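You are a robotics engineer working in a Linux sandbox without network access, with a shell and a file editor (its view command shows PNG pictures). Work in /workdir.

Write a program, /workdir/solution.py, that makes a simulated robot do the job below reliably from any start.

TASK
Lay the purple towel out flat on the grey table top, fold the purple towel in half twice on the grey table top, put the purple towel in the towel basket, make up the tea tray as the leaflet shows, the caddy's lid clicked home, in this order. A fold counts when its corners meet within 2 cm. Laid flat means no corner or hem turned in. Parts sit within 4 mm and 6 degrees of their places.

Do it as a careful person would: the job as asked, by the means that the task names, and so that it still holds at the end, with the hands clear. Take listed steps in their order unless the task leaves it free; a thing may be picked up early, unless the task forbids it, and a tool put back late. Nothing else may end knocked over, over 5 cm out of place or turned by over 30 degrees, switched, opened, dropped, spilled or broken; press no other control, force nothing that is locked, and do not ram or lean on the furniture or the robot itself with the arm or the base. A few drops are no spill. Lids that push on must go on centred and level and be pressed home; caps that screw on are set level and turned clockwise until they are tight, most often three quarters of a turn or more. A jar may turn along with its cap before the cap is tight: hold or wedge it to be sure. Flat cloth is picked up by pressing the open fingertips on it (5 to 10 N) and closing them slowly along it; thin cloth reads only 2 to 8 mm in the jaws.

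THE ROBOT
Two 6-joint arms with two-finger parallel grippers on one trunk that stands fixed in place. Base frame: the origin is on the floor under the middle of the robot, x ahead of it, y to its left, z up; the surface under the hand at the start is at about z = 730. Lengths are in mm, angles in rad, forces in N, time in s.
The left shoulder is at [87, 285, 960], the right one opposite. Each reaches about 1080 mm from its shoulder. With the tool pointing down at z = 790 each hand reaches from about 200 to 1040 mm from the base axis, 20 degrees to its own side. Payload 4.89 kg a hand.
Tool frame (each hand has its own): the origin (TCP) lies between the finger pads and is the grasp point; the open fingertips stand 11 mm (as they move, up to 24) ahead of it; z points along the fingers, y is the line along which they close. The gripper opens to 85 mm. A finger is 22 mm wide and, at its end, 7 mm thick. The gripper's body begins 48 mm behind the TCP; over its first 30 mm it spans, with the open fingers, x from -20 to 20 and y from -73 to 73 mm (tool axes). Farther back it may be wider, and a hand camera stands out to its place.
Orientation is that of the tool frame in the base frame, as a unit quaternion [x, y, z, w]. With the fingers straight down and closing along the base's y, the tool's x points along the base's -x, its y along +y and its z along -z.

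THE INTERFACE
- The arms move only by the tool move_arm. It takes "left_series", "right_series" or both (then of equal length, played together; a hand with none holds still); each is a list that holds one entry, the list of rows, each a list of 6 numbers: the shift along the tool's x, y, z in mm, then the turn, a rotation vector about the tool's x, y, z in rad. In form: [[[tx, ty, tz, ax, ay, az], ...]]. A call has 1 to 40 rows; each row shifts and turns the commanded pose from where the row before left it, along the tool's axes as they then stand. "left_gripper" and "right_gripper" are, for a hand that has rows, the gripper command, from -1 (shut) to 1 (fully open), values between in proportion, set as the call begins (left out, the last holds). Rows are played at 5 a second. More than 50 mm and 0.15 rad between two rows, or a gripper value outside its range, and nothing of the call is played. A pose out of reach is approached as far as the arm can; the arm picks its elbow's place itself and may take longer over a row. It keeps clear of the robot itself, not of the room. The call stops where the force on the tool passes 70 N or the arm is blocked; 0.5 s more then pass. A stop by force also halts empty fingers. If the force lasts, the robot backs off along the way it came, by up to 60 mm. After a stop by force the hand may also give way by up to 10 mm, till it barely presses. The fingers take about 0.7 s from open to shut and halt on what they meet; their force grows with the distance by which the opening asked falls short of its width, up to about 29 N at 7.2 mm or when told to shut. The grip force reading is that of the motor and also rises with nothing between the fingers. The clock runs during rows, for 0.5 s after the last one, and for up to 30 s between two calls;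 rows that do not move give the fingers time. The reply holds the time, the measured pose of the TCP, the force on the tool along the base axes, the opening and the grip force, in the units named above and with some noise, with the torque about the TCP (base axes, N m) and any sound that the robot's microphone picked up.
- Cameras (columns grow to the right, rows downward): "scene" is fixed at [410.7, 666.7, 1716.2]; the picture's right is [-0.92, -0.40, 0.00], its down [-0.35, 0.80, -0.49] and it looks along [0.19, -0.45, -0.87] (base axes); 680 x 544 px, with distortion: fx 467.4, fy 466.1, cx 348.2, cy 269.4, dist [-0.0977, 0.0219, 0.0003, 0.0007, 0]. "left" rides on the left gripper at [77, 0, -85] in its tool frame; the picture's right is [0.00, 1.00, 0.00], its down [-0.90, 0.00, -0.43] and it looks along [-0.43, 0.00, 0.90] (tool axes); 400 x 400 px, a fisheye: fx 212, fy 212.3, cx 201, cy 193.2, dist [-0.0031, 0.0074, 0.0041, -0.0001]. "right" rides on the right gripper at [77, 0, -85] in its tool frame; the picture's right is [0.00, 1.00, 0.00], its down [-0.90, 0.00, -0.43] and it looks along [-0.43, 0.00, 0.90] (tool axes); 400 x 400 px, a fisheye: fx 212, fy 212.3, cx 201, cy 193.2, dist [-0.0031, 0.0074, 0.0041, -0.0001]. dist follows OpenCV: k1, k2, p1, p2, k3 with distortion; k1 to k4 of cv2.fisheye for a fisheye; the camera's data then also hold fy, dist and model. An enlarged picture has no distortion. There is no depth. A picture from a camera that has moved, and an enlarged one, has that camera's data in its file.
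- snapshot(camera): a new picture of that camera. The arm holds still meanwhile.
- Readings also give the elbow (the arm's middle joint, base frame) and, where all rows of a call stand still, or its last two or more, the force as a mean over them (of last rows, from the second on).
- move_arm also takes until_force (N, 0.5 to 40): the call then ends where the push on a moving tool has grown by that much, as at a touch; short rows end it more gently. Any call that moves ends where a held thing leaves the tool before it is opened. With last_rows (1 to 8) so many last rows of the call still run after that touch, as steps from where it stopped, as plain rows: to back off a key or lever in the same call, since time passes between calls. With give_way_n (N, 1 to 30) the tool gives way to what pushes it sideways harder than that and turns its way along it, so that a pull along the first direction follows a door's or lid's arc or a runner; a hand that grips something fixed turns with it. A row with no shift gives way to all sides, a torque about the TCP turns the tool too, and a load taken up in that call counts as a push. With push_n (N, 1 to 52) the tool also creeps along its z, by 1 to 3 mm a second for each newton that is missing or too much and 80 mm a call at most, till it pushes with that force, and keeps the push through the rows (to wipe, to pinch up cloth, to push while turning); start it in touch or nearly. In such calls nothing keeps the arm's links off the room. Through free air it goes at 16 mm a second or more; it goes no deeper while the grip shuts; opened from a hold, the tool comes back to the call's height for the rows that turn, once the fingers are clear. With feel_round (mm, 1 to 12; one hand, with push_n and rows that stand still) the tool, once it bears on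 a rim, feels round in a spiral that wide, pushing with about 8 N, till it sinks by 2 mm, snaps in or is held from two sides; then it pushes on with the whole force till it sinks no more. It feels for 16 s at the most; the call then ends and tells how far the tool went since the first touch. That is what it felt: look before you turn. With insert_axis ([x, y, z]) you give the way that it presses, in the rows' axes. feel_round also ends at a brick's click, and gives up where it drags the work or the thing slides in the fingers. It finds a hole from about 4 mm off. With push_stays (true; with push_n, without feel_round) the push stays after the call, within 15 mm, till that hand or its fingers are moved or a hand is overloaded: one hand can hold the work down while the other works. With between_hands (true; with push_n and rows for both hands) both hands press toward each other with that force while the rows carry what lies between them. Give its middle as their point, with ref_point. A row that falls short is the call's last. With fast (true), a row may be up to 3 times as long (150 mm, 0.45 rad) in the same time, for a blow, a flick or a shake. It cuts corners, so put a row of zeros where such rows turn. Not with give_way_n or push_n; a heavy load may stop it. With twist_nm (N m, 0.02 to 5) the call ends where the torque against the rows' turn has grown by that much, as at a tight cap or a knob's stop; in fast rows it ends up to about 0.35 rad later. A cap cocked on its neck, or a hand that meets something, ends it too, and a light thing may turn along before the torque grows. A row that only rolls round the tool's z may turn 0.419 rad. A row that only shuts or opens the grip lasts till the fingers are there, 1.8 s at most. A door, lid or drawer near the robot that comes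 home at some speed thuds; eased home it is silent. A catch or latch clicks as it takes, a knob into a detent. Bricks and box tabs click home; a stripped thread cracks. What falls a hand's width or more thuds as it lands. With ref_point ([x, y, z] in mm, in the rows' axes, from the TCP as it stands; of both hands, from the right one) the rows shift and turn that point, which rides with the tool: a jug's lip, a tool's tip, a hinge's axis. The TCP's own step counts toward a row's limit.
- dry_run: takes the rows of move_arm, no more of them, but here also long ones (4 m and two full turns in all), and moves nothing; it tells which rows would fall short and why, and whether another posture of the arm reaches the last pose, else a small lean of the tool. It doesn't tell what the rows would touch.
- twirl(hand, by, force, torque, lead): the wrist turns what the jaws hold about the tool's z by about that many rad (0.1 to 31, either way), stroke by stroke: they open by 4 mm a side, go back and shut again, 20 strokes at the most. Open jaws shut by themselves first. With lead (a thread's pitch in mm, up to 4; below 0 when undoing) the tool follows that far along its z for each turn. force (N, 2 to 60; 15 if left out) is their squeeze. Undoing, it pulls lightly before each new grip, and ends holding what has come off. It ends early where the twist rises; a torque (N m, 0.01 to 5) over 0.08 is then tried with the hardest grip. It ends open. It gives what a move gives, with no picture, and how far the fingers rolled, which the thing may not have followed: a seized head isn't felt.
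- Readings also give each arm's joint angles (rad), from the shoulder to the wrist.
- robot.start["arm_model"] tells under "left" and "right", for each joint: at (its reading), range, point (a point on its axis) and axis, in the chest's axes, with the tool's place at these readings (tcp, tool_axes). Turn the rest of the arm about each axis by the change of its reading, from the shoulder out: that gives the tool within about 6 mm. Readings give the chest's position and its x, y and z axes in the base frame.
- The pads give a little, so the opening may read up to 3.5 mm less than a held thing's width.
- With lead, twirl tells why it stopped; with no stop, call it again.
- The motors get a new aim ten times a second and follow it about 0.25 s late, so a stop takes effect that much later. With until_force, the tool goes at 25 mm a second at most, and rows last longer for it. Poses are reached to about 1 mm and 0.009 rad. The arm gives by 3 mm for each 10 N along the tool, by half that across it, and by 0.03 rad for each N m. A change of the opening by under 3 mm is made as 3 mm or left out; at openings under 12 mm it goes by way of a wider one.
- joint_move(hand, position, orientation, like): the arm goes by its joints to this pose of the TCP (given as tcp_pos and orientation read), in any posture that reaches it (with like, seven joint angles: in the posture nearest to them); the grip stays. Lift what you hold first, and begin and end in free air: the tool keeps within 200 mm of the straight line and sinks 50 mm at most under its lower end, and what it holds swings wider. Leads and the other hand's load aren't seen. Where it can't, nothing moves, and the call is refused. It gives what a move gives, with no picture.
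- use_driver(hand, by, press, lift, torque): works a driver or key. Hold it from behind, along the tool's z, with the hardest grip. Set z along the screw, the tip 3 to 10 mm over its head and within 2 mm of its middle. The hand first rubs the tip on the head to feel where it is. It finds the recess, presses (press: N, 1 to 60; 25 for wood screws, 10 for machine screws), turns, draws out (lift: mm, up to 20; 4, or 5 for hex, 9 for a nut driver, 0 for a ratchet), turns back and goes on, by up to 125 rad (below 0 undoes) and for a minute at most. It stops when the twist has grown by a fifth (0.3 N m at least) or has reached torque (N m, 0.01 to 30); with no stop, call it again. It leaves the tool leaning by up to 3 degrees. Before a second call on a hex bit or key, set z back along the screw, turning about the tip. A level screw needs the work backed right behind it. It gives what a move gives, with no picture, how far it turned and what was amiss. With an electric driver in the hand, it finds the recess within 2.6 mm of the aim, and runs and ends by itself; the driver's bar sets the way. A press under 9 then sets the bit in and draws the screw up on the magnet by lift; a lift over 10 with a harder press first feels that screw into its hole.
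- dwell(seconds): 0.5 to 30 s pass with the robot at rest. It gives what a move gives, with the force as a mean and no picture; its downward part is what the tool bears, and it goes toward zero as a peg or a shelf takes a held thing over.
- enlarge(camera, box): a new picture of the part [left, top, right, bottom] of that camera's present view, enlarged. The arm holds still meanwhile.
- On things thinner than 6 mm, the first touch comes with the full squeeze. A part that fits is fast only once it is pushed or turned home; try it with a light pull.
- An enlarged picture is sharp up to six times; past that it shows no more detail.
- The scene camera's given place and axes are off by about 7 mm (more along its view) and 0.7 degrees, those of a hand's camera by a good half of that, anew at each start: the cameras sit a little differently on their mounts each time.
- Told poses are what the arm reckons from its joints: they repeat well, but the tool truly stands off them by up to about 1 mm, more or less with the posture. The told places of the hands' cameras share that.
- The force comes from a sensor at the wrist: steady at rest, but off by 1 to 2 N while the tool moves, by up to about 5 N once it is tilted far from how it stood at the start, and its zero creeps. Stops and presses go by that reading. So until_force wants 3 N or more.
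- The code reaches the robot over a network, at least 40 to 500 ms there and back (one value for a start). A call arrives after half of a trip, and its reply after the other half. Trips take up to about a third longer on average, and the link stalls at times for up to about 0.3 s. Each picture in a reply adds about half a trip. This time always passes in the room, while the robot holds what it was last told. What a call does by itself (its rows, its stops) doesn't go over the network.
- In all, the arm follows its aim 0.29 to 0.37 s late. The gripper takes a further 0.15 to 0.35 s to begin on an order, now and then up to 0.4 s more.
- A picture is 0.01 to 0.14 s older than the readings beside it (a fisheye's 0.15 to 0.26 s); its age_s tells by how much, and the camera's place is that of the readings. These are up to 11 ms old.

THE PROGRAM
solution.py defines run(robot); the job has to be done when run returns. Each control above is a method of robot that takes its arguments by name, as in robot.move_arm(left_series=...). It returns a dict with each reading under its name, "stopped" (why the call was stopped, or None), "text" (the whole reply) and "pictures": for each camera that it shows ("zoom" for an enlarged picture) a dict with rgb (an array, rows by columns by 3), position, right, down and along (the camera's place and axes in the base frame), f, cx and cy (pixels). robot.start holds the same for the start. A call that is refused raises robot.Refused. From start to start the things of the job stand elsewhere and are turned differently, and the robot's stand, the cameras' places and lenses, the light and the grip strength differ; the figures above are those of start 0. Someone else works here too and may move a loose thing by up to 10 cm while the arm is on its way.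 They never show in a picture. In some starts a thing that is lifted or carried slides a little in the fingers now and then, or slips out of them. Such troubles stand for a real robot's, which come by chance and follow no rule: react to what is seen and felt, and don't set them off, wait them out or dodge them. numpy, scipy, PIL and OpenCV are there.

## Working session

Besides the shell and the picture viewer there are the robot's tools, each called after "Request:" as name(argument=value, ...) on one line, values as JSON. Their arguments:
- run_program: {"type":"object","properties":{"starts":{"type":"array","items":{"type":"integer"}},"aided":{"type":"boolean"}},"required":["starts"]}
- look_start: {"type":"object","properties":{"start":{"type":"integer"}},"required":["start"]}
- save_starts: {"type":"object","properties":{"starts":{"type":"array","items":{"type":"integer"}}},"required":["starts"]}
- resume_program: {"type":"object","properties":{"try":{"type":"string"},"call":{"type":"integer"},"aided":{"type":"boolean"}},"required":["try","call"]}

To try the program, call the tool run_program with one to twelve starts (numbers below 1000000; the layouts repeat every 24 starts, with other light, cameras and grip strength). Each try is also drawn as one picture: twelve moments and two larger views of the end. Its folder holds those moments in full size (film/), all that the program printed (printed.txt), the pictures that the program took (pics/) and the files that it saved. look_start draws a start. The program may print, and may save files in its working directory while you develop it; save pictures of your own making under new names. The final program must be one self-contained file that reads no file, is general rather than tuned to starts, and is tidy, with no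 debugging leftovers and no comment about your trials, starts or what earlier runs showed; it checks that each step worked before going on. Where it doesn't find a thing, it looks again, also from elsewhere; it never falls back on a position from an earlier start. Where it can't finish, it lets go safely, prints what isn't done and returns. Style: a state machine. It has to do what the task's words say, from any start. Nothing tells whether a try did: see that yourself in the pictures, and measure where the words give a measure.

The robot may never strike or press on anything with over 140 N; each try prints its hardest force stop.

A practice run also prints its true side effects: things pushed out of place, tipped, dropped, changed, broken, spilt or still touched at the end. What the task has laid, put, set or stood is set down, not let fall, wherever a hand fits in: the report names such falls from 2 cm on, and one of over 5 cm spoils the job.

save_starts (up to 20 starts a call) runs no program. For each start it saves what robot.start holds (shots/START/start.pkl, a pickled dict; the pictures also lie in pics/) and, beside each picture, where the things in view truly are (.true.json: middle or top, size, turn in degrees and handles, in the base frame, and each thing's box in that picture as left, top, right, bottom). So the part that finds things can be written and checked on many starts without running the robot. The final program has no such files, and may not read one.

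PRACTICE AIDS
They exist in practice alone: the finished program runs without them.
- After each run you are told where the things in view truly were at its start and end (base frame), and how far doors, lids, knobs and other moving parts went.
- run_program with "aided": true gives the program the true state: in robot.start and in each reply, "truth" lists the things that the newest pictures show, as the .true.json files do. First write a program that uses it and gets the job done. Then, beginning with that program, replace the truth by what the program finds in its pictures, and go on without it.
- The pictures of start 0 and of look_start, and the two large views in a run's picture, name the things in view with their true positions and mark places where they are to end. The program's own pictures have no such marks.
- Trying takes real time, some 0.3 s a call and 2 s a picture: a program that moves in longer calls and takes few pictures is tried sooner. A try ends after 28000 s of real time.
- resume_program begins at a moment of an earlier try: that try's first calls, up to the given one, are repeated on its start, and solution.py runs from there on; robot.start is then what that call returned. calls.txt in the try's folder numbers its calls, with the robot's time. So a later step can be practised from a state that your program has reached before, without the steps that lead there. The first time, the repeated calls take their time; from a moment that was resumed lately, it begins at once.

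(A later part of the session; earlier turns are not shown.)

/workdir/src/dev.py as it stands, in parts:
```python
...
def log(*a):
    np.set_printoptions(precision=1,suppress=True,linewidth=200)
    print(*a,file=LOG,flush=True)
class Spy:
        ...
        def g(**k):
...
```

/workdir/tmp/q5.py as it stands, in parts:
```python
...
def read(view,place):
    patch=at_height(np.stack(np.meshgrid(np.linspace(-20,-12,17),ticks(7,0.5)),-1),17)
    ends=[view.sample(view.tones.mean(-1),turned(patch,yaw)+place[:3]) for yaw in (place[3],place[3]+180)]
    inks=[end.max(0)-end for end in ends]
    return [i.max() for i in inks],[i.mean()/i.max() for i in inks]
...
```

```bash
cd /workdir; python3 - <<'E'
import re,glob
for d in sorted(glob.glob('runs/04[0-8]_*')):
    try: L=open(d+'/log.txt').read().split('\n')
    except: continue
    for i,l in enumerate(L):
        if l.startswith('=== spread'):
            j=next((j for j in range(i+1,len(L)) if L[j].startswith('===')),len(L))
            out={}
            for h in 'lr':
                rows=[re.match(r'   #(\d+) [\d.]+ '+h+r' \[(.*?)\] F\[(.*?)\] w([\d.]+) g([\d.]+)(.*)',x) for x in L[i:j]]; rows=[m for m in rows if m]
                k=next((k for k,m in enumerate(rows) if float(m[4])<8),None)
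                if k is None: continue
                p=[round(float(x)) for x in rows[k][2].split(',')]
                out[h]=f"{p[:4]} "+' '.join(m[4] for m in rows[k:k+6])
            res=next((x[:22] for x in L[i:j] if x.startswith('TOWEL') or 'TROUBLE' in x),'')
            print(d[5:].replace('start',''),out.get('l',''),'|',out.get('r',''),res)
E
```

```text
040_48 [740, 211, 757, -28] 5.3 5.3 4.8 5.3 5.3 5.3 | [634, 12, 760, -35] 6.5 6.5 6.0 6.0 6.0 6.5 TOWEL folds 0 ok sprea
040_48 [755, -112, 761, -28] 6.0 4.8 4.8 |    * TROUBLE spread the
040_48 [597, 247, 1120, 0] 6.5 6.5 6.7 6.7 29.5 29.5 | [515, 56, 757, 8] 4.3 4.3 4.3 4.3 4.3 4.3 TOWEL folds 0 BAD spre
040_48 [767, 325, 760, -30] 3.6 3.6 3.6 3.6 3.6 3.6 | [764, 60, 758, 24] 3.1 2.9 2.9 2.9 2.9 2.9 TOWEL folds 0 BAD spre
040_48 [750, 312, 760, -46] 6.7 6.5 6.0 6.0 6.0 6.0 |  TOWEL folds 0 BAD spre
040_48 [525, 193, 757, 79] 4.3 4.3 3.6 3.6 3.6 3.6 | [594, -3, 1120, 0] 7.9 7.9 7.9 7.9 30.0 30.0 TOWEL folds 0 BAD spre
040_48 [745, 317, 757, -40] 4.1 4.1 4.1 4.1 4.1 4.1 | [754, 44, 759, 77] 7.9 7.9 7.7 7.2 7.2 7.2 TOWEL folds 0 BAD spre
040_48 [489, 247, 757, 59] 6.0 6.0 4.8 4.8 4.8 4.8 | [578, -11, 757, -22] 4.3 4.3 4.1 4.1 4.1 4.1 TOWEL folds 0 BAD spre
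040_50 [751, 64, 759, -28] 6.4 6.4 6.0 6.0 6.0 6.0 | [652, -134, 759, -43] 7.6 7.1 6.4 6.4 6.4 6.4 TOWEL folds 0 ok sprea
040_50  |  TOWEL folds 0 BAD spre
040_50 [663, -25, 768, 28] 2.8 2.8 2.8 2.8 2.8 2.3 | [623, -164, 759, -89] 4.8 4.8 4.4 4.4 4.4 4.4 TOWEL folds 0 BAD spre
040_50 [574, -70, 759, 63] 6.0 4.4 4.8 4.8 4.8 4.8 | [736, -257, 758, 10] 3.7 3.7 3.7 3.7 3.9 3.9 TOWEL folds 0 BAD spre
040_50 [756, 23, 798, -54] 6.4 6.0 6.0 6.0 6.4 30.4 | [740, -239, 760, 59] 4.8 4.4 4.4 4.4 4.4 4.4 TOWEL folds 0 BAD spre
040_50 [752, 27, 759, -42] 6.4 6.0 5.5 5.5 5.5 5.5 | [765, -250, 759, 51] 4.8 4.4 4.4 4.4 4.4 4.4 TOWEL folds 0 BAD spre
040_50 [751, 22, 794, -36] 7.6 7.1 7.1 7.1 7.1 30.4 | [774, -248, 760, 33] 6.0 5.5 4.8 4.4 4.4 4.8 TOWEL folds 0 BAD spre
040_50 [751, 18, 759, -40] 7.6 7.6 7.1 7.1 7.1 7.1 | [763, -255, 759, 41] 6.4 6.0 4.8 4.8 4.8 4.4 TOWEL folds 0 ok sprea
040_51 [835, 155, 757, -37] 5.9 4.9 4.3 4.9 4.9 4.9 | [724, -30, 760, -36] 7.6 7.3 6.8 6.8 6.8 6.8 TOWEL folds 0 ok sprea
040_51  |    * TROUBLE spread the
040_51 [810, 129, 758, 5] 4.3 4.3 4.3 4.3 4.3 4.3 | [762, -33, 760, -10] 7.3 7.3 6.8 6.8 6.8 6.8 TOWEL folds 0 BAD spre
040_51 [584, 102, 757, 62] 4.1 3.5 3.5 3.5 3.5 3.5 | [674, -156, 757, -25] 6.8 5.9 5.1 5.1 5.1 5.1 TOWEL folds 0 BAD spre
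040_51 [840, 184, 796, -60] 7.6 7.6 7.6 7.6 7.6 30.5 | [853, -78, 761, 65] 6.8 6.8 5.9 5.9 5.9 5.9 TOWEL folds 0 BAD spre
040_51 [859, 184, 795, -31] 7.6 7.3 7.3 7.3 7.3 30.0 | [848, -78, 760, 43] 7.6 7.3 6.5 6.5 6.5 6.5 TOWEL folds 0 BAD spre
040_51 [855, 178, 759, -32] 7.6 7.3 6.8 6.8 6.8 6.8 | [858, -87, 759, 48] 7.3 6.8 4.9 4.9 4.9 4.9 TOWEL folds 0 BAD spre
040_51 [852, 177, 759, -40] 6.8 6.8 6.5 6.5 6.5 6.5 | [862, -83, 760, 34] 7.6 7.3 6.5 6.5 6.5 6.8 TOWEL folds 0 ok sprea
040_52 [825, 120, 758, -27] 6.7 6.0 4.1 4.3 4.1 4.1 | [720, -74, 759, -35] 6.7 6.7 6.5 6.5 6.0 6.0 TOWEL folds 0 ok sprea
040_52 [656, 129, 1121, 0] 7.7 7.7 7.7 7.2 30.5 30.5 | [690, -130, 759, 36] 6.7 6.7 6.5 6.5 6.5 6.5 TOWEL folds 0 BAD spre
040_52 [762, 108, 1120, 0] 7.7 7.7 7.7 7.7 29.5 29.5 | [748, -154, 759, -32] 6.5 6.0 5.3 5.3 5.3 5.3 TOWEL folds 0 BAD spre
040_52 [849, 126, 793, -27] 7.9 7.7 7.7 7.7 7.7 29.5 | [845, -144, 770, 0] 7.9 7.7 7.7 7.7 7.7 7.7 TOWEL folds 0 BAD spre
040_52 [855, 120, 758, -38] 7.2 7.2 6.7 6.7 6.7 6.7 | [843, -145, 764, 10] 7.9 6.7 6.7 6.7 6.7 6.7 TOWEL folds 0 BAD spre
040_52 [852, 120, 759, -49] 7.9 7.7 7.2 7.2 7.2 7.7 | [766, -115, 765, -58] 4.3 3.6 3.6 3.6 3.6 3.6 TOWEL folds 0 BAD spre
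040_52 [852, 122, 794, -29] 7.9 7.9 7.9 7.9 7.9 30.0 | [816, -148, 764, 22] 7.9 7.7 6.7 6.7 6.7 6.7 TOWEL folds 0 BAD spre
040_52 [850, 125, 759, -26] 7.7 7.7 7.2 7.2 7.2 7.2 | [875, -104, 765, 59] 7.2 6.7 6.5 6.5 6.5 6.5 TOWEL folds 0 BAD spre
040_53 [786, 207, 757, -36] 4.4 4.4 4.4 4.4 4.4 4.4 | [675, 20, 760, -36] 6.0 4.8 4.4 4.4 4.4 4.4 TOWEL folds 0 ok sprea
040_53  | [784, 117, 760, 39] 5.6 4.8 4.4   * TROUBLE spread the
040_55 [831, 63, 757, -36] 4.3 4.3 4.3 4.3 4.3 4.3 | [708, -111, 760, -35] 4.3 4.3 4.3 4.3 4.3 4.3 TOWEL folds 0 ok sprea
040_56 [838, 108, 757, -32] 3.8 0.0 | [725, -80, 760, -22] 7.3 6.6   * TROUBLE spread sto
040_56 [840, 103, 757, -50] 4.9 4.9 4.9 5.2 5.2 5.6 | [718, -99, 759, -39] 6.3 5.9 5.9 5.9 5.9 5.9 TOWEL folds 0 ok sprea
040_56  | [832, -331, 1194, 10] 6.3   * TROUBLE spread the
040_56 [568, 15, 761, 40] 7.7 | [810, -124, 757, 21] 0.0   * TROUBLE spread the
040_56 [570, 16, 797, 42] 7.7 7.7 7.7 7.7 7.7 29.7 | [801, -124, 758, 20] 3.5 3.5 3.1 3.1 3.1 3.1 TOWEL folds 0 BAD spre
040_56  | [850, -180, 760, 27] 7.7 7.7 7.3 7.3 7.3 7.3 TOWEL folds 0 BAD spre
040_56 [807, 66, 1114, -1] 7.7 7.7 7.7 7.7 29.7 29.7 | [831, -197, 759, 70] 4.5 4.5 3.8 3.8 3.8 3.8 TOWEL folds 0 BAD spre
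040_56 [822, 79, 1101, -3] 7.7 7.7 8.0 7.7 29.7 30.1 | [862, -174, 757, 48] 3.1 3.1 3.1 3.1 3.1 3.1 TOWEL folds 0 BAD spre
040_64 [838, 156, 757, -33] 4.3 4.3 4.3 4.3 4.3 4.3 | [726, -30, 759, -33] 7.1 6.9 6.4 6.9 6.4 6.4 TOWEL folds 0 ok sprea
040_64  |  TOWEL folds 0 BAD spre
040_64 [705, 93, 765, 60] 6.0 4.8 4.3 4.3 4.3 29.5 |  TOWEL folds 0 BAD spre
040_64 [852, 63, 762, -18] 6.9 6.0 6.0 |    * TROUBLE spread the
040_64 [828, 55, 1069, -14] 7.6 |    * TROUBLE spread the
040_64  |    * TROUBLE spread the
040_64 [541, 104, 760, 35] 7.1 6.9 6.0 6.0 6.0 30.0 |  TOWEL folds 0 BAD spre
040_64 [615, 123, 759, 47] 7.1 4.1 4.1 4.1 4.1 4.1 | [607, -41, 759, -42] 4.3 4.3 4.3 4.3 4.3 4.3 TOWEL folds 0 BAD spre
048_78 [769, 28, 759, -37] 4.0 1.6 0.0 | [639, -139, 760, -44] 6.7 6.7 6.1   * TROUBLE spread sto
048_78 [429, -44, 760, 57] 7.7 4.0 4.5 4.0 4.0 4.0 | [498, -181, 760, -22] 6.1 6.1 5.1 4.8 4.8 4.5 TOWEL folds 0 BAD spre
048_78 [555, 107, 799, 53] 6.7 6.4 6.4 6.4 6.4 6.4 | [522, -97, 757, -38] 3.5 3.5 3.5 3.5 3.5 3.5 TOWEL folds 0 BAD spre
048_81 [787, 204, 757, -28] 4.4 4.4 4.4 4.4 4.4 4.4 | [674, 18, 760, -33] 4.4 4.4 3.6 4.0 4.0 3.6 TOWEL folds 0 ok sprea
048_82 [789, 189, 757, -20] 5.1 4.8 4.8 | [698, -11, 761, -25] 2.5 2.5 0.0   * TROUBLE spread sto
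048_82  | [575, 61, 766, -37] 6.8 5.1 4.8 4.8 4.8 22.4 TOWEL folds 0 BAD spre
048_82 [529, 15, 757, 110] 6.8 6.8 6.5 6.5 6.5 22.4 |  TOWEL folds 0 BAD spre
048_83 [797, 174, 756, -50] 6.7 2.7 2.3 2.7 2.7 2.3 | [657, 14, 756, 135] 7.6 6.3 5.7 5.7 5.7 6.1 TOWEL folds 0 BAD spre
048_83 [519, 178, 755, -134] 5.7 5.7 5.7 5.7 5.7 6.1 | [562, -99, 756, -30] 6.3 6.3 5.7 5.7 5.7 5.7 TOWEL folds 0 ok sprea
048_84 [700, 129, 757, -19] 4.9 4.3 4.3 4.3 4.3 4.3 | [643, -85, 760, -26] 7.2 6.7 6.4 6.7 6.7 6.7 TOWEL folds 0 ok sprea
048_85 [770, 128, 758, -43] 4.7 4.7 4.7 4.7 4.7 4.7 | [661, -55, 760, -47] 7.8 7.8 7.1 7.8 7.1 7.1 TOWEL folds 0 BAD spre
048_85 [542, 187, 758, 40] 4.0 4.0 3.7 3.7 3.7 4.0 | [546, -84, 758, -31] 4.7 4.3 4.0 4.0 4.0 4.3 TOWEL folds 0 BAD spre
048_85 [562, 183, 757, 40] 7.8 6.5 0.0 | [567, -91, 757, -46] 4.0 4.0 3.7   * TROUBLE spread sto
048_86 [787, 106, 757, -37] 5.3 5.3 5.3 5.3 5.3 4.8 | [674, -81, 760, -31] 6.0 4.3 4.1 4.3 4.1 4.1 TOWEL folds 0 ok sprea
048_87 [738, 60, 756, -43] 7.5 7.5 7.5 8.1 7.5 7.2 | [620, -132, 756, -29] 6.0 4.5 3.9 3.9 3.9 3.9 TOWEL folds 0 ok sprea
048_89 [788, 172, 758, -36] 6.0 5.2 4.7 5.2 5.2 5.2 | [670, -17, 760, -33] 4.7 4.4 4.4 4.4 4.4 4.7 TOWEL folds 0 ok sprea
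048_90 [741, 86, 759, -27] 3.4 3.0 3.0 3.0 3.0 3.0 | [630, -92, 759, -40] 6.8 6.5 6.1 6.5 6.1 6.1 TOWEL folds 0 BAD spre
048_90 [474, 133, 757, 35] 2.3 0.0 | [480, -142, 756, -42] 4.9 4.9   * TROUBLE spread sto
048_91 [820, 230, 757, -23] 6.1 4.8 4.8 4.8 4.8 4.8 | [744, 23, 759, -10] 4.4 4.4 4.4 4.4 4.4 4.4 TOWEL folds 0 ok sprea
048_91 [697, 191, 760, -43] 6.1 4.0 4.0 4.0 4.0 3.6 | [692, -85, 760, 38] 4.8 4.4 4.4 4.4 4.4 4.0 TOWEL folds 0 BAD spre
048_91 [710, 176, 759, 43] 4.0 3.6 3.2 3.2 3.2 3.2 | [745, -92, 760, -26] 3.6 3.6 3.2 3.2 3.2 3.2 TOWEL folds 0 BAD spre
048_92 [763, 240, 755, -32] 2.7 2.7 2.3 2.3 2.3 2.3 | [655, 40, 756, -43] 4.0 3.6 3.6 3.6 3.6 3.6 TOWEL folds 0 ok sprea
```

```bash
cd /workdir; cat > tmp/fs.py <<'E'
"""corner statistics per stage, in the pad's frame"""
import re,glob,sys,numpy as np
np.set_printoptions(precision=0,suppress=True,linewidth=200)
def turned(p,a): c,s=np.cos(np.radians(a)),np.sin(np.radians(a)); return p@np.array([[c,s],[-s,c]])
def ang(v): return np.degrees(np.arctan2(v[1],v[0]))
rows={}
for d in sorted(sum((glob.glob('/workdir/runs/'+p) for p in sys.argv[1:]),[])):
    L=open(d+'/log.txt').read().split('\n'); state=None; order=None; sil=None
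    for l in L:
        if l.startswith('==='): state=l.split()[1]
        m=re.match(r'  \* tidy\? \d (\[\[.*?\]\])',l)
        if m: sil=np.array(eval(m[1]))
        m=re.match(r'TOWEL folds (\d) (\w+) spread \d+ (\[\[.*?\]\])',l)
        if not m: continue
        k=np.array(eval(m[3]),float); f=int(m[1])
        if f==0:
            if m[2]=='ok':
                order=[np.argmax(k[:,:2]@v) for v in ((-1,1),(-1,-1),(1,-1),(1,1))]; k0=k[order]; rot=ang(k0[0]-k0[1])-90
                print(d[-11:],'flat rot %.0f'%rot,'sides',np.linalg.norm(k0-np.roll(k0,-1,0),axis=1))
            continue
        if order is None: continue
        k=k[order]
        if f==1:
            r=[turned(k[3,:2]-k[0,:2],-rot),turned(k[2,:2]-k[1,:2],-rot)]
            print('     ',state,m[2],'FL-NL',r[0],'FR-NR',r[1],'max %.0f'%max(map(np.linalg.norm,r))); rows.setdefault(state,[]).append(np.ravel(r))
        else:
            if sil is not None:
                c=min(sil,key=lambda p:np.linalg.norm(p-k[:,:2].mean(0))); a=ang(sil.mean(0)-c)+45
            r=turned(k[[3,2,1],:2]-k[0,:2],-a); sp=max(np.linalg.norm(p[:2]-q[:2]) for p in k for q in k)
            print('     ',state,m[2],'FL',r[0],'FR',r[1],'NR',r[2],'spread %.0f'%sp,'z',k[[0,3,2,1],2]-730); rows.setdefault(state,[]).append(np.ravel(r))
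for s,r in rows.items(): print(s,len(r),'mean',np.mean(r,0),'sd',np.std(r,0))
E
python3 tmp/fs.py '048_*'
```

```text
048_start81 flat rot -4 sides [317. 313. 298. 315.]
      fold_first ok FL-NL [7. 8.] FR-NR [-5. 11.] max 12
      fold_second ok FL [9. 9.] FR [-3.  6.] NR [ 0. -6.] spread 17 z [ 3.  7. 13. 32.]
      turn_pad ok FL [9. 9.] FR [-4.  6.] NR [-1. -6.] spread 17 z [ 3.  7. 13. 31.]
      stow ok FL [ 2. 12.] FR [-7. 14.] NR [-8.  6.] spread 15 z [ 7.  9. 16. 30.]
048_start83 flat rot 7 sides [317. 301. 291. 312.]
      fold_first ok FL-NL [0. 4.] FR-NR [-11.  11.] max 16
      fold_second ok FL [-0.  7.] FR [-4.  9.] NR [ 6. -6.] spread 18 z [ 3.  7. 13. 27.]
      turn_pad ok FL [1. 6.] FR [-4.  7.] NR [ 5. -7.] spread 16 z [ 3.  7. 12. 27.]
      stow ok FL [-6. 13.] FR [-10.  16.] NR [-4.  6.] spread 19 z [ 7.  9. 14. 33.]
048_start84 flat rot -1 sides [318. 297. 310. 313.]
      fold_first ok FL-NL [3. 5.] FR-NR [-9.  7.] max 11
      fold_second ok FL [4. 6.] FR [-7. 10.] NR [-1. -9.] spread 20 z [ 3.  7. 13. 33.]
      turn_pad ok FL [3. 6.] FR [-8. 10.] NR [-2. -9.] spread 20 z [ 3.  7. 13. 33.]
      stow ok FL [-3. 13.] FR [-14.  19.] NR [-13.   6.] spread 24 z [ 7. 10. 16. 31.]
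048_start86 flat rot -4 sides [318. 313. 301. 312.]
      fold_first ok FL-NL [5. 7.] FR-NR [-20.  13.] max 24
      fold_second ok FL [4. 8.] FR [-10.  10.] NR [ 9. -3.] spread 23 z [ 3.  7. 12. 33.]
      turn_pad ok FL [3. 7.] FR [-11.   9.] NR [ 9. -6.] spread 25 z [ 3.  7. 12. 32.]
      stow ok FL [-2. 17.] FR [-17.  21.] NR [-2. 11.] spread 27 z [ 7.  9. 12. 31.]
048_start87 flat rot 3 sides [317. 303. 304. 311.]
      fold_first ok FL-NL [3. 6.] FR-NR [-12.  11.] max 16
      fold_second ok FL [3. 6.] FR [-4.  9.] NR [ 3. -7.] spread 17 z [ 3.  6. 13. 34.]
      turn_pad ok FL [3. 6.] FR [-4.  8.] NR [ 1. -8.] spread 17 z [ 3.  7. 13. 33.]
      stow ok FL [-1. 11.] FR [-3. 14.] NR [-3.  2.] spread 14 z [ 7. 10. 18. 32.]
048_start89 flat rot -3 sides [318. 310. 313. 313.]
      fold_first ok FL-NL [13. 13.] FR-NR [-11.  16.] max 20
      fold_second ok FL [14. 14.] FR [-1.  4.] NR [ 6. -2.] spread 20 z [ 3.  7. 14. 32.]
      turn_pad ok FL [14. 14.] FR [-2.  3.] NR [ 6. -4.] spread 20 z [ 3.  7. 14. 31.]
      stow ok FL [ 7. 20.] FR [-11.  12.] NR [-7.  6.] spread 21 z [ 7.  8. 17. 31.]
048_start90 flat rot 0 sides [313. 313. 313. 313.]
      fold_first ok FL-NL [ 1. 12.] FR-NR [-8. 11.] max 14
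      fold_second ok FL [ 1. 12.] FR [-9. 12.] NR [-3.  1.] spread 15 z [ 3.  7. 14. 31.]
      turn_pad ok FL [ 1. 12.] FR [-7. 12.] NR [-2.  1.] spread 14 z [ 3.  7. 14. 31.]
      stow ok FL [-7. 23.] FR [-13.  27.] NR [-15.  20.] spread 30 z [ 7.  8. 12. 29.]
048_start91 flat rot -0 sides [317. 312. 304. 313.]
      fold_first BAD FL-NL [ 7. 11.] FR-NR [-10.  15.] max 18
048_start92 flat rot 0 sides [317. 311. 305. 314.]
      fold_first ok FL-NL [2. 5.] FR-NR [-8.  9.] max 12
      fold_second ok FL [2. 4.] FR [-4. 18.] NR [-2. -3.] spread 21 z [ 3.  7. 11. 29.]
      turn_pad ok FL [2. 4.] FR [-4. 18.] NR [-2. -3.] spread 21 z [ 3.  7. 10. 29.]
      stow BAD FL [-2. 15.] FR [-2. 34.] NR [-5. 19.] spread 34 z [10. 11. 11. 32.]
fold_first 9 mean [  5.   8. -10.  12.] sd [4. 3. 4. 3.]
fold_second 8 mean [ 5.  8. -5. 10.  2. -4.] sd [4. 3. 3. 4. 4. 3.]
turn_pad 8 mean [ 4.  8. -5.  9.  2. -5.] sd [4. 3. 3. 4. 4. 3.]
stow 8 mean [ -1.  16. -10.  19.  -7.   9.] sd [4. 4. 5. 7. 4. 6.]
```

```bash
cd /workdir && ls runs | tail -12 && wc -l src/*.py && cat src/f_towel.py
```

```text
048_start92
049_start0
050_start100
050_start103
050_start104
050_start112
050_start117
050_start119
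050_start97
050_start98
051_start97
053_start97
   211 src/a2_view.py
   182 src/a3_things.py
    89 src/a4_world.py
   151 src/a_geometry.py
   225 src/b_rig.py
   201 src/c_survey.py
   146 src/d_plan.py
   122 src/dev.py
   254 src/e_parts.py
   365 src/f_towel.py
   228 src/g_job.py
  2174 total
# --------------------------------------------------------------------- towel

def heap_tips(outline):
    """The outline's points that stand out most, as (sharpness, point, outward direction)."""
    low = outline.min(0) - 70
    mask = np.zeros((outline.max(0) - low + 70).astype(int)[::-1], np.float32)
    cv2.fillPoly(mask, [np.round(outline - low).astype(np.int32)], 1.0)

    def cloth_round(radius):
        offsets = ring(0, radius, 0, 150)[:, :2]
        x, y = np.moveaxis(np.round(outline[:, None] + offsets - low).astype(int), -1, 0)
        return mask[y, x], offsets

    near, offsets = cloth_round(30)
    sharpness = 1 - near.mean(1) - cloth_round(65)[0].mean(1)
    tips = []
    for index in np.argsort(-sharpness):
        if sharpness[index] > 0.1 and all(distance(outline[index], tip[1]) > 45 for tip in tips):
            tips.append((sharpness[index], outline[index], -unit(near[index] @ offsets)))
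    return tips[:6]


def rectangle_corners(outline):
    """The corners of a four-sided outline, from near left round by near right; None if one is missing."""
    centre, _, angle = cv2.minAreaRect(outline.astype(np.float32))
    angle = wrap(angle, 90)
    corners = []
    for signs in np.array([(-1, 1), (-1, -1), (1, -1), (1, 1)]):
        points = turned(outline - centre, -angle) * signs
        inward = points[points.sum(1).argmax()] - points
        hems = [points[(np.abs(inward[:, axis]) < 12) & (np.abs(inward[:, 1 - axis] - 22) < 14), axis]
                for axis in (0, 1)]
        if min(map(len, hems)) < 10:
            return None
        corners.append(centre + turned([np.median(hem) for hem in hems] * signs, angle))
    return np.array(corners)


def disorder(view, corners, z):
    """How much of the pattern inside a rectangle runs askew, in its worst quarter."""
    u, v = np.meshgrid(*[np.linspace(0.06, 0.94, 96)] * 2)
    points = np.stack([(1 - u) * (1 - v), u * (1 - v), u * v, (1 - u) * v], -1) @ corners
    light = cv2.GaussianBlur(view.sample(view.tones[..., 1], at_height(points, TABLE_Z + z)), (0, 0), 1.3)
    along, across = np.gradient(light)
    tensor = cv2.GaussianBlur(np.dstack([along * across, along ** 2 + across ** 2]), (0, 0), 2)
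    tensor[..., 0] = 2 * np.abs(tensor[..., 0])
    quarters = cv2.resize(tensor, (2, 2), interpolation=cv2.INTER_AREA)
    return float((quarters[..., 0] / quarters[..., 1]).max())


def side_lengths(corners):
    """The lengths of the near, right, far and left side."""
    return np.linalg.norm(corners - np.roll(corners, -1, 0), axis=1)


def corner_axes(corners):
    """The directions away from the robot and to the left, along a rectangle's sides."""
    left = unit(corners[0] - corners[1] + corners[3] - corners[2]
                + turned(corners[3] - corners[0] + corners[2] - corners[1], 90))
    return turned(left, -90), left


class Towel:
    """Spreads, folds and stows the towel."""

    NEAR_HEM = 34.0
    HANDS_APART = 248.0
    PAD_BEARING = 10.0
    # By the number of folds: the height of the edges, and the limits of the width and the depth.
    FORMS = [(5, (298, 332), (298, 332)), (10, (300, 338), (145, 164)), (14, (145, 180), (145, 174))]

    def __init__(self, rig, world):
        self.rig, self.world = rig, world
        self.zone = None
        self.holders = []
        self.folds = 0
        self.spreads = 0
        self.last_held = []

    def middle(self):
        return (self.world.towel.min(0) + self.world.towel.max(0)) / 2

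    def look(self, centre):
        """Take the towel's outline from a picture that shows all of it."""
        rig, world = self.rig, self.world
        for radius, height in ((225, 430), (260, 490), (260, 490)):
            view = rig.look(rig.nearer(centre), centre, radius, height)
            outline, whole = towel_outline(view, centre, TABLE_Z + self.FORMS[self.folds][0], world.tray)
            if outline is None:
                break
            world.towel = outline
            if whole:
                KEEP(view, outline)
                return view
            centre = self.middle()
        raise Trouble("the towel is not where it was")

    def tidy_corners(self, view):
        """The corners if the towel lies as it should after its folds, with nothing turned in."""
        outline = self.world.towel
        z, widths, depths = self.FORMS[self.folds]
        corners = rectangle_corners(outline)
        if corners is None:
            return None
        sides = side_lengths(corners)
        NOTE("tidy?", self.folds, corners.round().tolist(), sides, depth_inside(outline, corners),
             area(outline) / area(corners), disorder(view, corners, z))
        if self.in_basket():
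            widths = depths = (140, 186)
        tidy = (all(low < length < high for length, (low, high) in zip(sides, (widths, depths) * 2))
                and depth_inside(outline, corners).min() > -13 - 3 * self.folds
                and area(outline) > 0.94 * area(corners)
                and disorder(view, corners, z) < 0.32)
        return corners if tidy else None

    def overhang(self):
        """How far the towel stands out over the basket's rim."""
        basket = self.world.basket
        return box_gap(self.world.towel, basket, basket[3], BASKET_HALF).max()

    def in_basket(self):
        return self.overhang() < 15

    def approach(self, poses, width, start, push):
        """Come down on the cloth with open fingers until they press on it."""
        rig = self.rig
        rig.travel({side: shifted(pose, UP * 70) for side, pose in poses.items()}, grip=width)
        rig.move({side: [shifted(pose, UP * start)] for side, pose in poses.items()}, speed=120)
        rig.grip(poses, width, wait=3 + int(start / 3), push_n=push)
        self.holders = sorted({*self.holders, *poses})

    def pinch_hems(self, hems, width, inset, thickness, push=8):
        """Pinch all layers at (point, outward): the outer finger slides on the table, the inner one stays."""
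        rig = self.rig

        def pose(side, opening):
            point, outward = hems[side]
            facing = (1, -1 if side == "left" else 1) if thickness < 10 else (0, -1)
            yaw = max(bearing(outward) + np.array([-90, 90]), key=lambda each: heading(each) @ facing)
            tilt = np.arcsin(min(0.35 if thickness < 10 else 0.52, thickness / (opening + 7)))
            middle = point - outward * (inset - max(opening, 8) / 2)
            tip = at_height(middle, TABLE_Z + (opening / 2 + 7) * np.sin(tilt))
            return tip_pose(tip, opening, wrap(yaw), 0, -np.degrees(tilt) * (heading(yaw + 90) @ outward))

        self.approach({side: pose(side, width) for side in hems}, width, 4, push)
        openings_ = width * np.array([1, 0.66, 0.38, 0] if width < 50 else [1, 0.72, 0.5, 0.3, 0])
        for before, after in zip(openings_, openings_[1:]):
            steps = {side: (pose(side, after) - pose(side, before)) * [1, 1, 0, 1, 1, 1] for side in hems}
            rig.move({side: [rig.pose(side) + step] for side, step in steps.items()}, grip=after, wait=1,
                     speed=max(np.linalg.norm(step[:2]) for step in steps.values()) * 1.7, push_n=push)
        self.check_hold()

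    def check_hold(self):
        if any(self.rig.width(side) < 1.5 for side in self.holders):
            raise Slip("the towel is not between the fingers")

    def lift_off(self, paths, **options):
        """Take open fingers off the cloth, which can feel to the hand like a slip."""
        self.holders = []
        try:
            self.rig.move(paths, speed=120, **options)
        except Slip:
            self.rig.move(paths, speed=120, **options)

    def let_go(self, rise=80):
        poses = {side: self.rig.pose(side) for side in self.holders}
        self.last_held = [pose[:2] for pose in poses.values()]
        self.rig.grip(poses, max(30, *map(self.rig.width, poses)))
        self.lift_off({side: [shifted(pose, UP * rise)] for side, pose in poses.items()})

    def lay_down(self):
        """After trouble, put a towel that is still held on the folding place."""
        if not self.holders:
            return
        if max(self.rig.pose(side)[2] for side in self.holders) > 900:
            self.lay_out(self.HANDS_APART - 30)
        else:
            self.rig.move({side: [with_height(self.rig.pose(side), min(self.rig.pose(side)[2], TABLE_Z + 70))]
                           for side in self.holders}, speed=100)
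            self.let_go()

    def tip_grips(self):
        """Poses for both hands on the tips that most likely are neighbouring corners, else for one."""
        rig, world = self.rig, self.world
        discs = world.discs(without="towel")
        options = {side: [] for side in SIDES}
        for (sharpness, point, outward), side in product(heap_tips(world.towel), SIDES):
            yaw = bearing(outward) + (-90 if side == "left" else 90)
            pose = tip_pose(at_height(point - outward * 26, TABLE_Z + 6), 46, wrap(yaw))
            if rig.arms[side].reaches(pose) and abs(pose[3]) < 135 and world.clearance(discs, pose, 46) > 3:
                stale = any(distance(point, held) < 90 for held in self.last_held)
                options[side].append((sharpness - 0.3 * stale, pose))
        pairs = [(a + b + distance(left, right) / 1500, left, right)
                 for (a, left), (b, right) in product(options["left"], options["right"])
                 if left[1] - right[1] > 130 and distance(left, right) < TOWEL_SIDE - 15]
        if pairs:
            return dict(zip(SIDES, max(pairs, key=lambda pair: pair[0])[1:]))
        singles = [(sharpness, side, pose) for side in SIDES for sharpness, pose in options[side]]
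        if not singles:
            raise Trouble("no corner of the towel can be reached")
        _, side, pose = max(singles, key=lambda single: single[0])
        return {side: pose}

    def side_by_side(self, x, y, z, splay, apart):
        """Poses for the holding hands round a point, turned toward each other by the splay."""
        signs = (1, -1) if len(self.holders) == 2 else (0,)
        return {side: np.array([x, y + sign * apart / 2, z, -sign * splay, 0, 0])
                for side, sign in zip(self.holders, signs)}

    def lead(self, stations, apart, **options):
        poses = [self.side_by_side(*station, apart) for station in stations]
        return self.rig.move({side: [each[side] for each in poses] for side in self.holders}, **options)

    def spread(self):
        """Lift the towel by two corners and draw it onto the table over the front edge."""
        rig, grips = self.rig, self.tip_grips()
        self.folds, self.spreads = 0, self.spreads + 1
        rig.rest(*set(SIDES) - set(grips))
        if TUNE("hem", False):
            outs = {side: heading(pose[3] + (90 if side == "left" else -90)) for side, pose in grips.items()}
            self.pinch_hems({side: (pose[:2] + outs[side] * 26, outs[side]) for side, pose in grips.items()}, 46, 36, 5)
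            self.HANDS_APART = 268
        else:
            self.approach(grips, 46, 16, 7)
            for opening in (25, 12, 0):
                rig.grip(grips, opening, push_n=7)
            self.check_hold()
        rig.move({side: [shifted(rig.pose(side), UP * 40)] for side in grips}, speed=80)
        poses = list(grips.values())
        above = (*(np.mean(poses, 0)[:2] - [40, 0]), 1120 if len(grips) == 2 else 1230, 0)
        apart = min(distance(poses[0], poses[-1]), self.HANDS_APART)
        self.lead([above], apart, speed=140)
        if len(grips) == 2:
            taut = self.lead([above], self.HANDS_APART, until_force=5)
            apart = distance(rig.pose("left"), rig.pose("right")) - 10 * taut
        self.check_hold()
        self.lay_out(apart)

    def lay_out(self, apart):
        front, y = self.world.front, self.zone[1]
        high = max(self.rig.pose(side)[2] for side in self.holders)
        far = front + self.NEAR_HEM + 147 + self.HANDS_APART / 2
        splay = TUNE("splay", 0)
        self.lead([(front - 40, y, high, 0), (front - 40, y, 950, 0)], apart, speed=200, wait=2)
        self.lead([(front + 62, y, 860, 0), (front + 162, y, 800, splay / 2), (far, y, 775, splay), (far, y, 760, splay)],
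                  apart, speed=125)
        self.smooth_corners()
        self.let_go()

    def smooth_corners(self):
        """Open the fingers so that the inner ones hold the cloth down and the outer ones stroke the corners flat."""
        rig = self.rig
        options = {"push_n": TUNE("press", 6)} if TUNE("press", 6) else {}
        if options:
            rig.grip(self.holders, 0, wait=3, **options)
        for before, after in ((6, 22), (22, 46)):
            steps = {side: at_height(heading(rig.pose(side)[3] + (90 if side == "left" else -90)), 0.0) * (after - before) / 2
                     for side in self.holders}
            rig.move({side: [shifted(rig.pose(side), step)] for side, step in steps.items()},
                     grip=after, wait=1, speed=(after - before) * 0.85, **options)

    def flip(self, flips, rise, lift=80):
        """Lead the pinched hems over in an arc. Flips are (start, end, yaw, lean) by hand."""
        self.rig.move({side: [tip_pose(at_height(start + (end - start) * (1 - np.cos(angle)) / 2,
                                                 TABLE_Z + 12 + rise * angle / np.pi + TUNE("h", 100) * np.sin(angle)),
                                       0, yaw, lean) for angle in np.linspace(0, np.pi, 12)[1:]]
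                       for side, (start, end, yaw, lean) in flips.items()})
        self.check_hold()
        self.folds += 1
        self.let_go(lift)

    def fold_first(self, corners):
        """Both hands bring the far corners onto the near ones.

        The upper layer goes a little to the left, as it will be the inner one of the second fold.
        """
        away, left = corner_axes(corners)
        hems, flips = {}, {}
        for side, far, near, sign in (("left", 3, 0, 1), ("right", 2, 1, -1)):
            inward = -left * sign * 20
            hems[side] = (corners[far] + inward, away)
            flips[side] = (corners[far] + inward - away * 30,
                           corners[near] + inward + away * TUNE("f1", 48) + left * TUNE("skew", 9),
                           bearing(away) - 90 * sign, 0)
        self.pinch_hems(hems, 40, 34, 4)
        self.flip(flips, TUNE("z1", 4))

    def fold_second(self, corners):
        """Both hands, one behind the other, bring the right end of the strip onto the left one."""
        away, left = corner_axes(corners)
        hems, flips = {}, {}
        for side, start, end, inward, lean in (("right", 1, 0, TUNE("in2", 25), 25), ("left", 2, 3, -22, 0)):
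            hems[side] = (corners[start] + away * inward, -left)
            flips[side] = (hems[side][0] + left * 32, corners[end] + away * inward - left * TUNE("f2", 44),
                           bearing(away), lean)
        self.rig.rest("left")
        self.pinch_hems({"right": hems["right"]}, 44, 36, 8)
        start, _, yaw, lean = flips["right"]
        self.rig.go("right", tip_pose(at_height(start, TABLE_Z + 12), 0, yaw, lean))
        self.pinch_hems({"left": hems["left"]}, 44, 36, 8)
        self.flip(flips, TUNE("z2", 14), 50)
        self.last_held = [corners[0]]
        # The right hand is under the left forearm and leaves sideways.
        self.rig.move({"left": [shifted(self.rig.pose("left"), UP * 70)],
                       "right": [shifted(self.rig.pose("right"), (0, -220, 10))]})

    def open_corner(self, corners):
        """The folded towel's corner at which its four corners meet, and the direction from there to its middle."""
        corner = min(corners, key=lambda each: distance(each, self.last_held[0]))
        return corner, unit(corners.mean(0) - corner)

    def turn_pad(self, corners):
        """Slide the folded towel round under open fingertips until its open corner points at the robot."""
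        rig = self.rig
        corner, inward = self.open_corner(corners)
        turn, goal = wrap(self.PAD_BEARING - bearing(inward)), self.zone + [-10, -55]
        for side, half_turn in product(SIDES[::-1], (0, 180)):
            start = tip_pose(at_height(corners.mean(0), TABLE_Z + 5), 74, bearing(inward) + half_turn)
            way = np.linspace(start, [*goal, start[2], start[3] + turn, 0, 0], 4)
            if all(map(rig.arms[side].reaches, way)):
                break
        else:
            raise Trouble("the folded towel cannot be reached")
        rig.make_way(side, *way)
        rig.travel({side: shifted(start, UP * 35)}, grip=74)
        rig.go(side, start, until_force=4)
        rig.go(side, *[with_height(pose, rig.pose(side)[2]) for pose in way[1:]], speed=50, push_n=6, wait=1)
        self.last_held = [goal - heading(self.PAD_BEARING) * distance(corner, start)]
        self.lift_off({side: [shifted(rig.pose(side), UP * 60)]}, grip=FULL_OPEN)
        return goal

    def landing(self):
        """The path on which the right hand lays the hanging towel along one of the basket's diagonals."""
        basket, arm = self.world.basket, self.rig.arms["right"]
        stations = ((160, 252), (160, 170), (125, 120), (80, 75), (40, 42), (0, 22))
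        paths = []
        for direction in wrap(basket[3] + 45 + 90 * np.arange(4)):
            path = [tip_pose(at_height(basket[:2] + heading(direction) * (ahead - 68), TABLE_Z + height),
                             12, direction - 90, 0, 25) for ahead, height in stations]
            short = max(distance(pose, arm.within(pose)) for pose in path)
            if short < 60 and all(arm.reaches(arm.within(pose), 0) for pose in path):
                paths.append((3 * short + abs(direction - self.PAD_BEARING), path))
        if not paths:
            raise Trouble("the basket cannot be reached")
        return min(paths, key=lambda path: path[0])[1]

    def stow(self, corners):
        """Lift the folded towel by its four corners and lay it into the basket."""
        rig, side, path = self.rig, "right", self.landing()
        corner, inward = self.open_corner(corners)
        rig.rest(OTHER[side])
        self.pinch_hems({side: (corner, -inward)}, 68, 50, 12, 16)
        if rig.width(side) < 5.5:
            NOTE("THIN", rig.width(side))
        rig.go(side, *[tip_pose(at_height(corner + inward * ahead, TABLE_Z + height), 12, bearing(inward) - 90, 0, roll)
                       for ahead, height, roll in ((53, 28, 30), (60, 68, 25), (80, 138, 25), (90, 248, 25))],
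               speed=100, wait=3)
        self.check_hold()
        rig.go(side, path[0], speed=130, wait=3)
        self.check_hold()
        rig.go(side, *path[1:], speed=80, wait=1)
        self.last_held = [rig.pose(side)[:2]]
        rig.grip([side], 30)
        clear = backed_off(rig.pose(side), 55)
        self.lift_off({side: [clear, shifted(clear, UP * 60)]})
```

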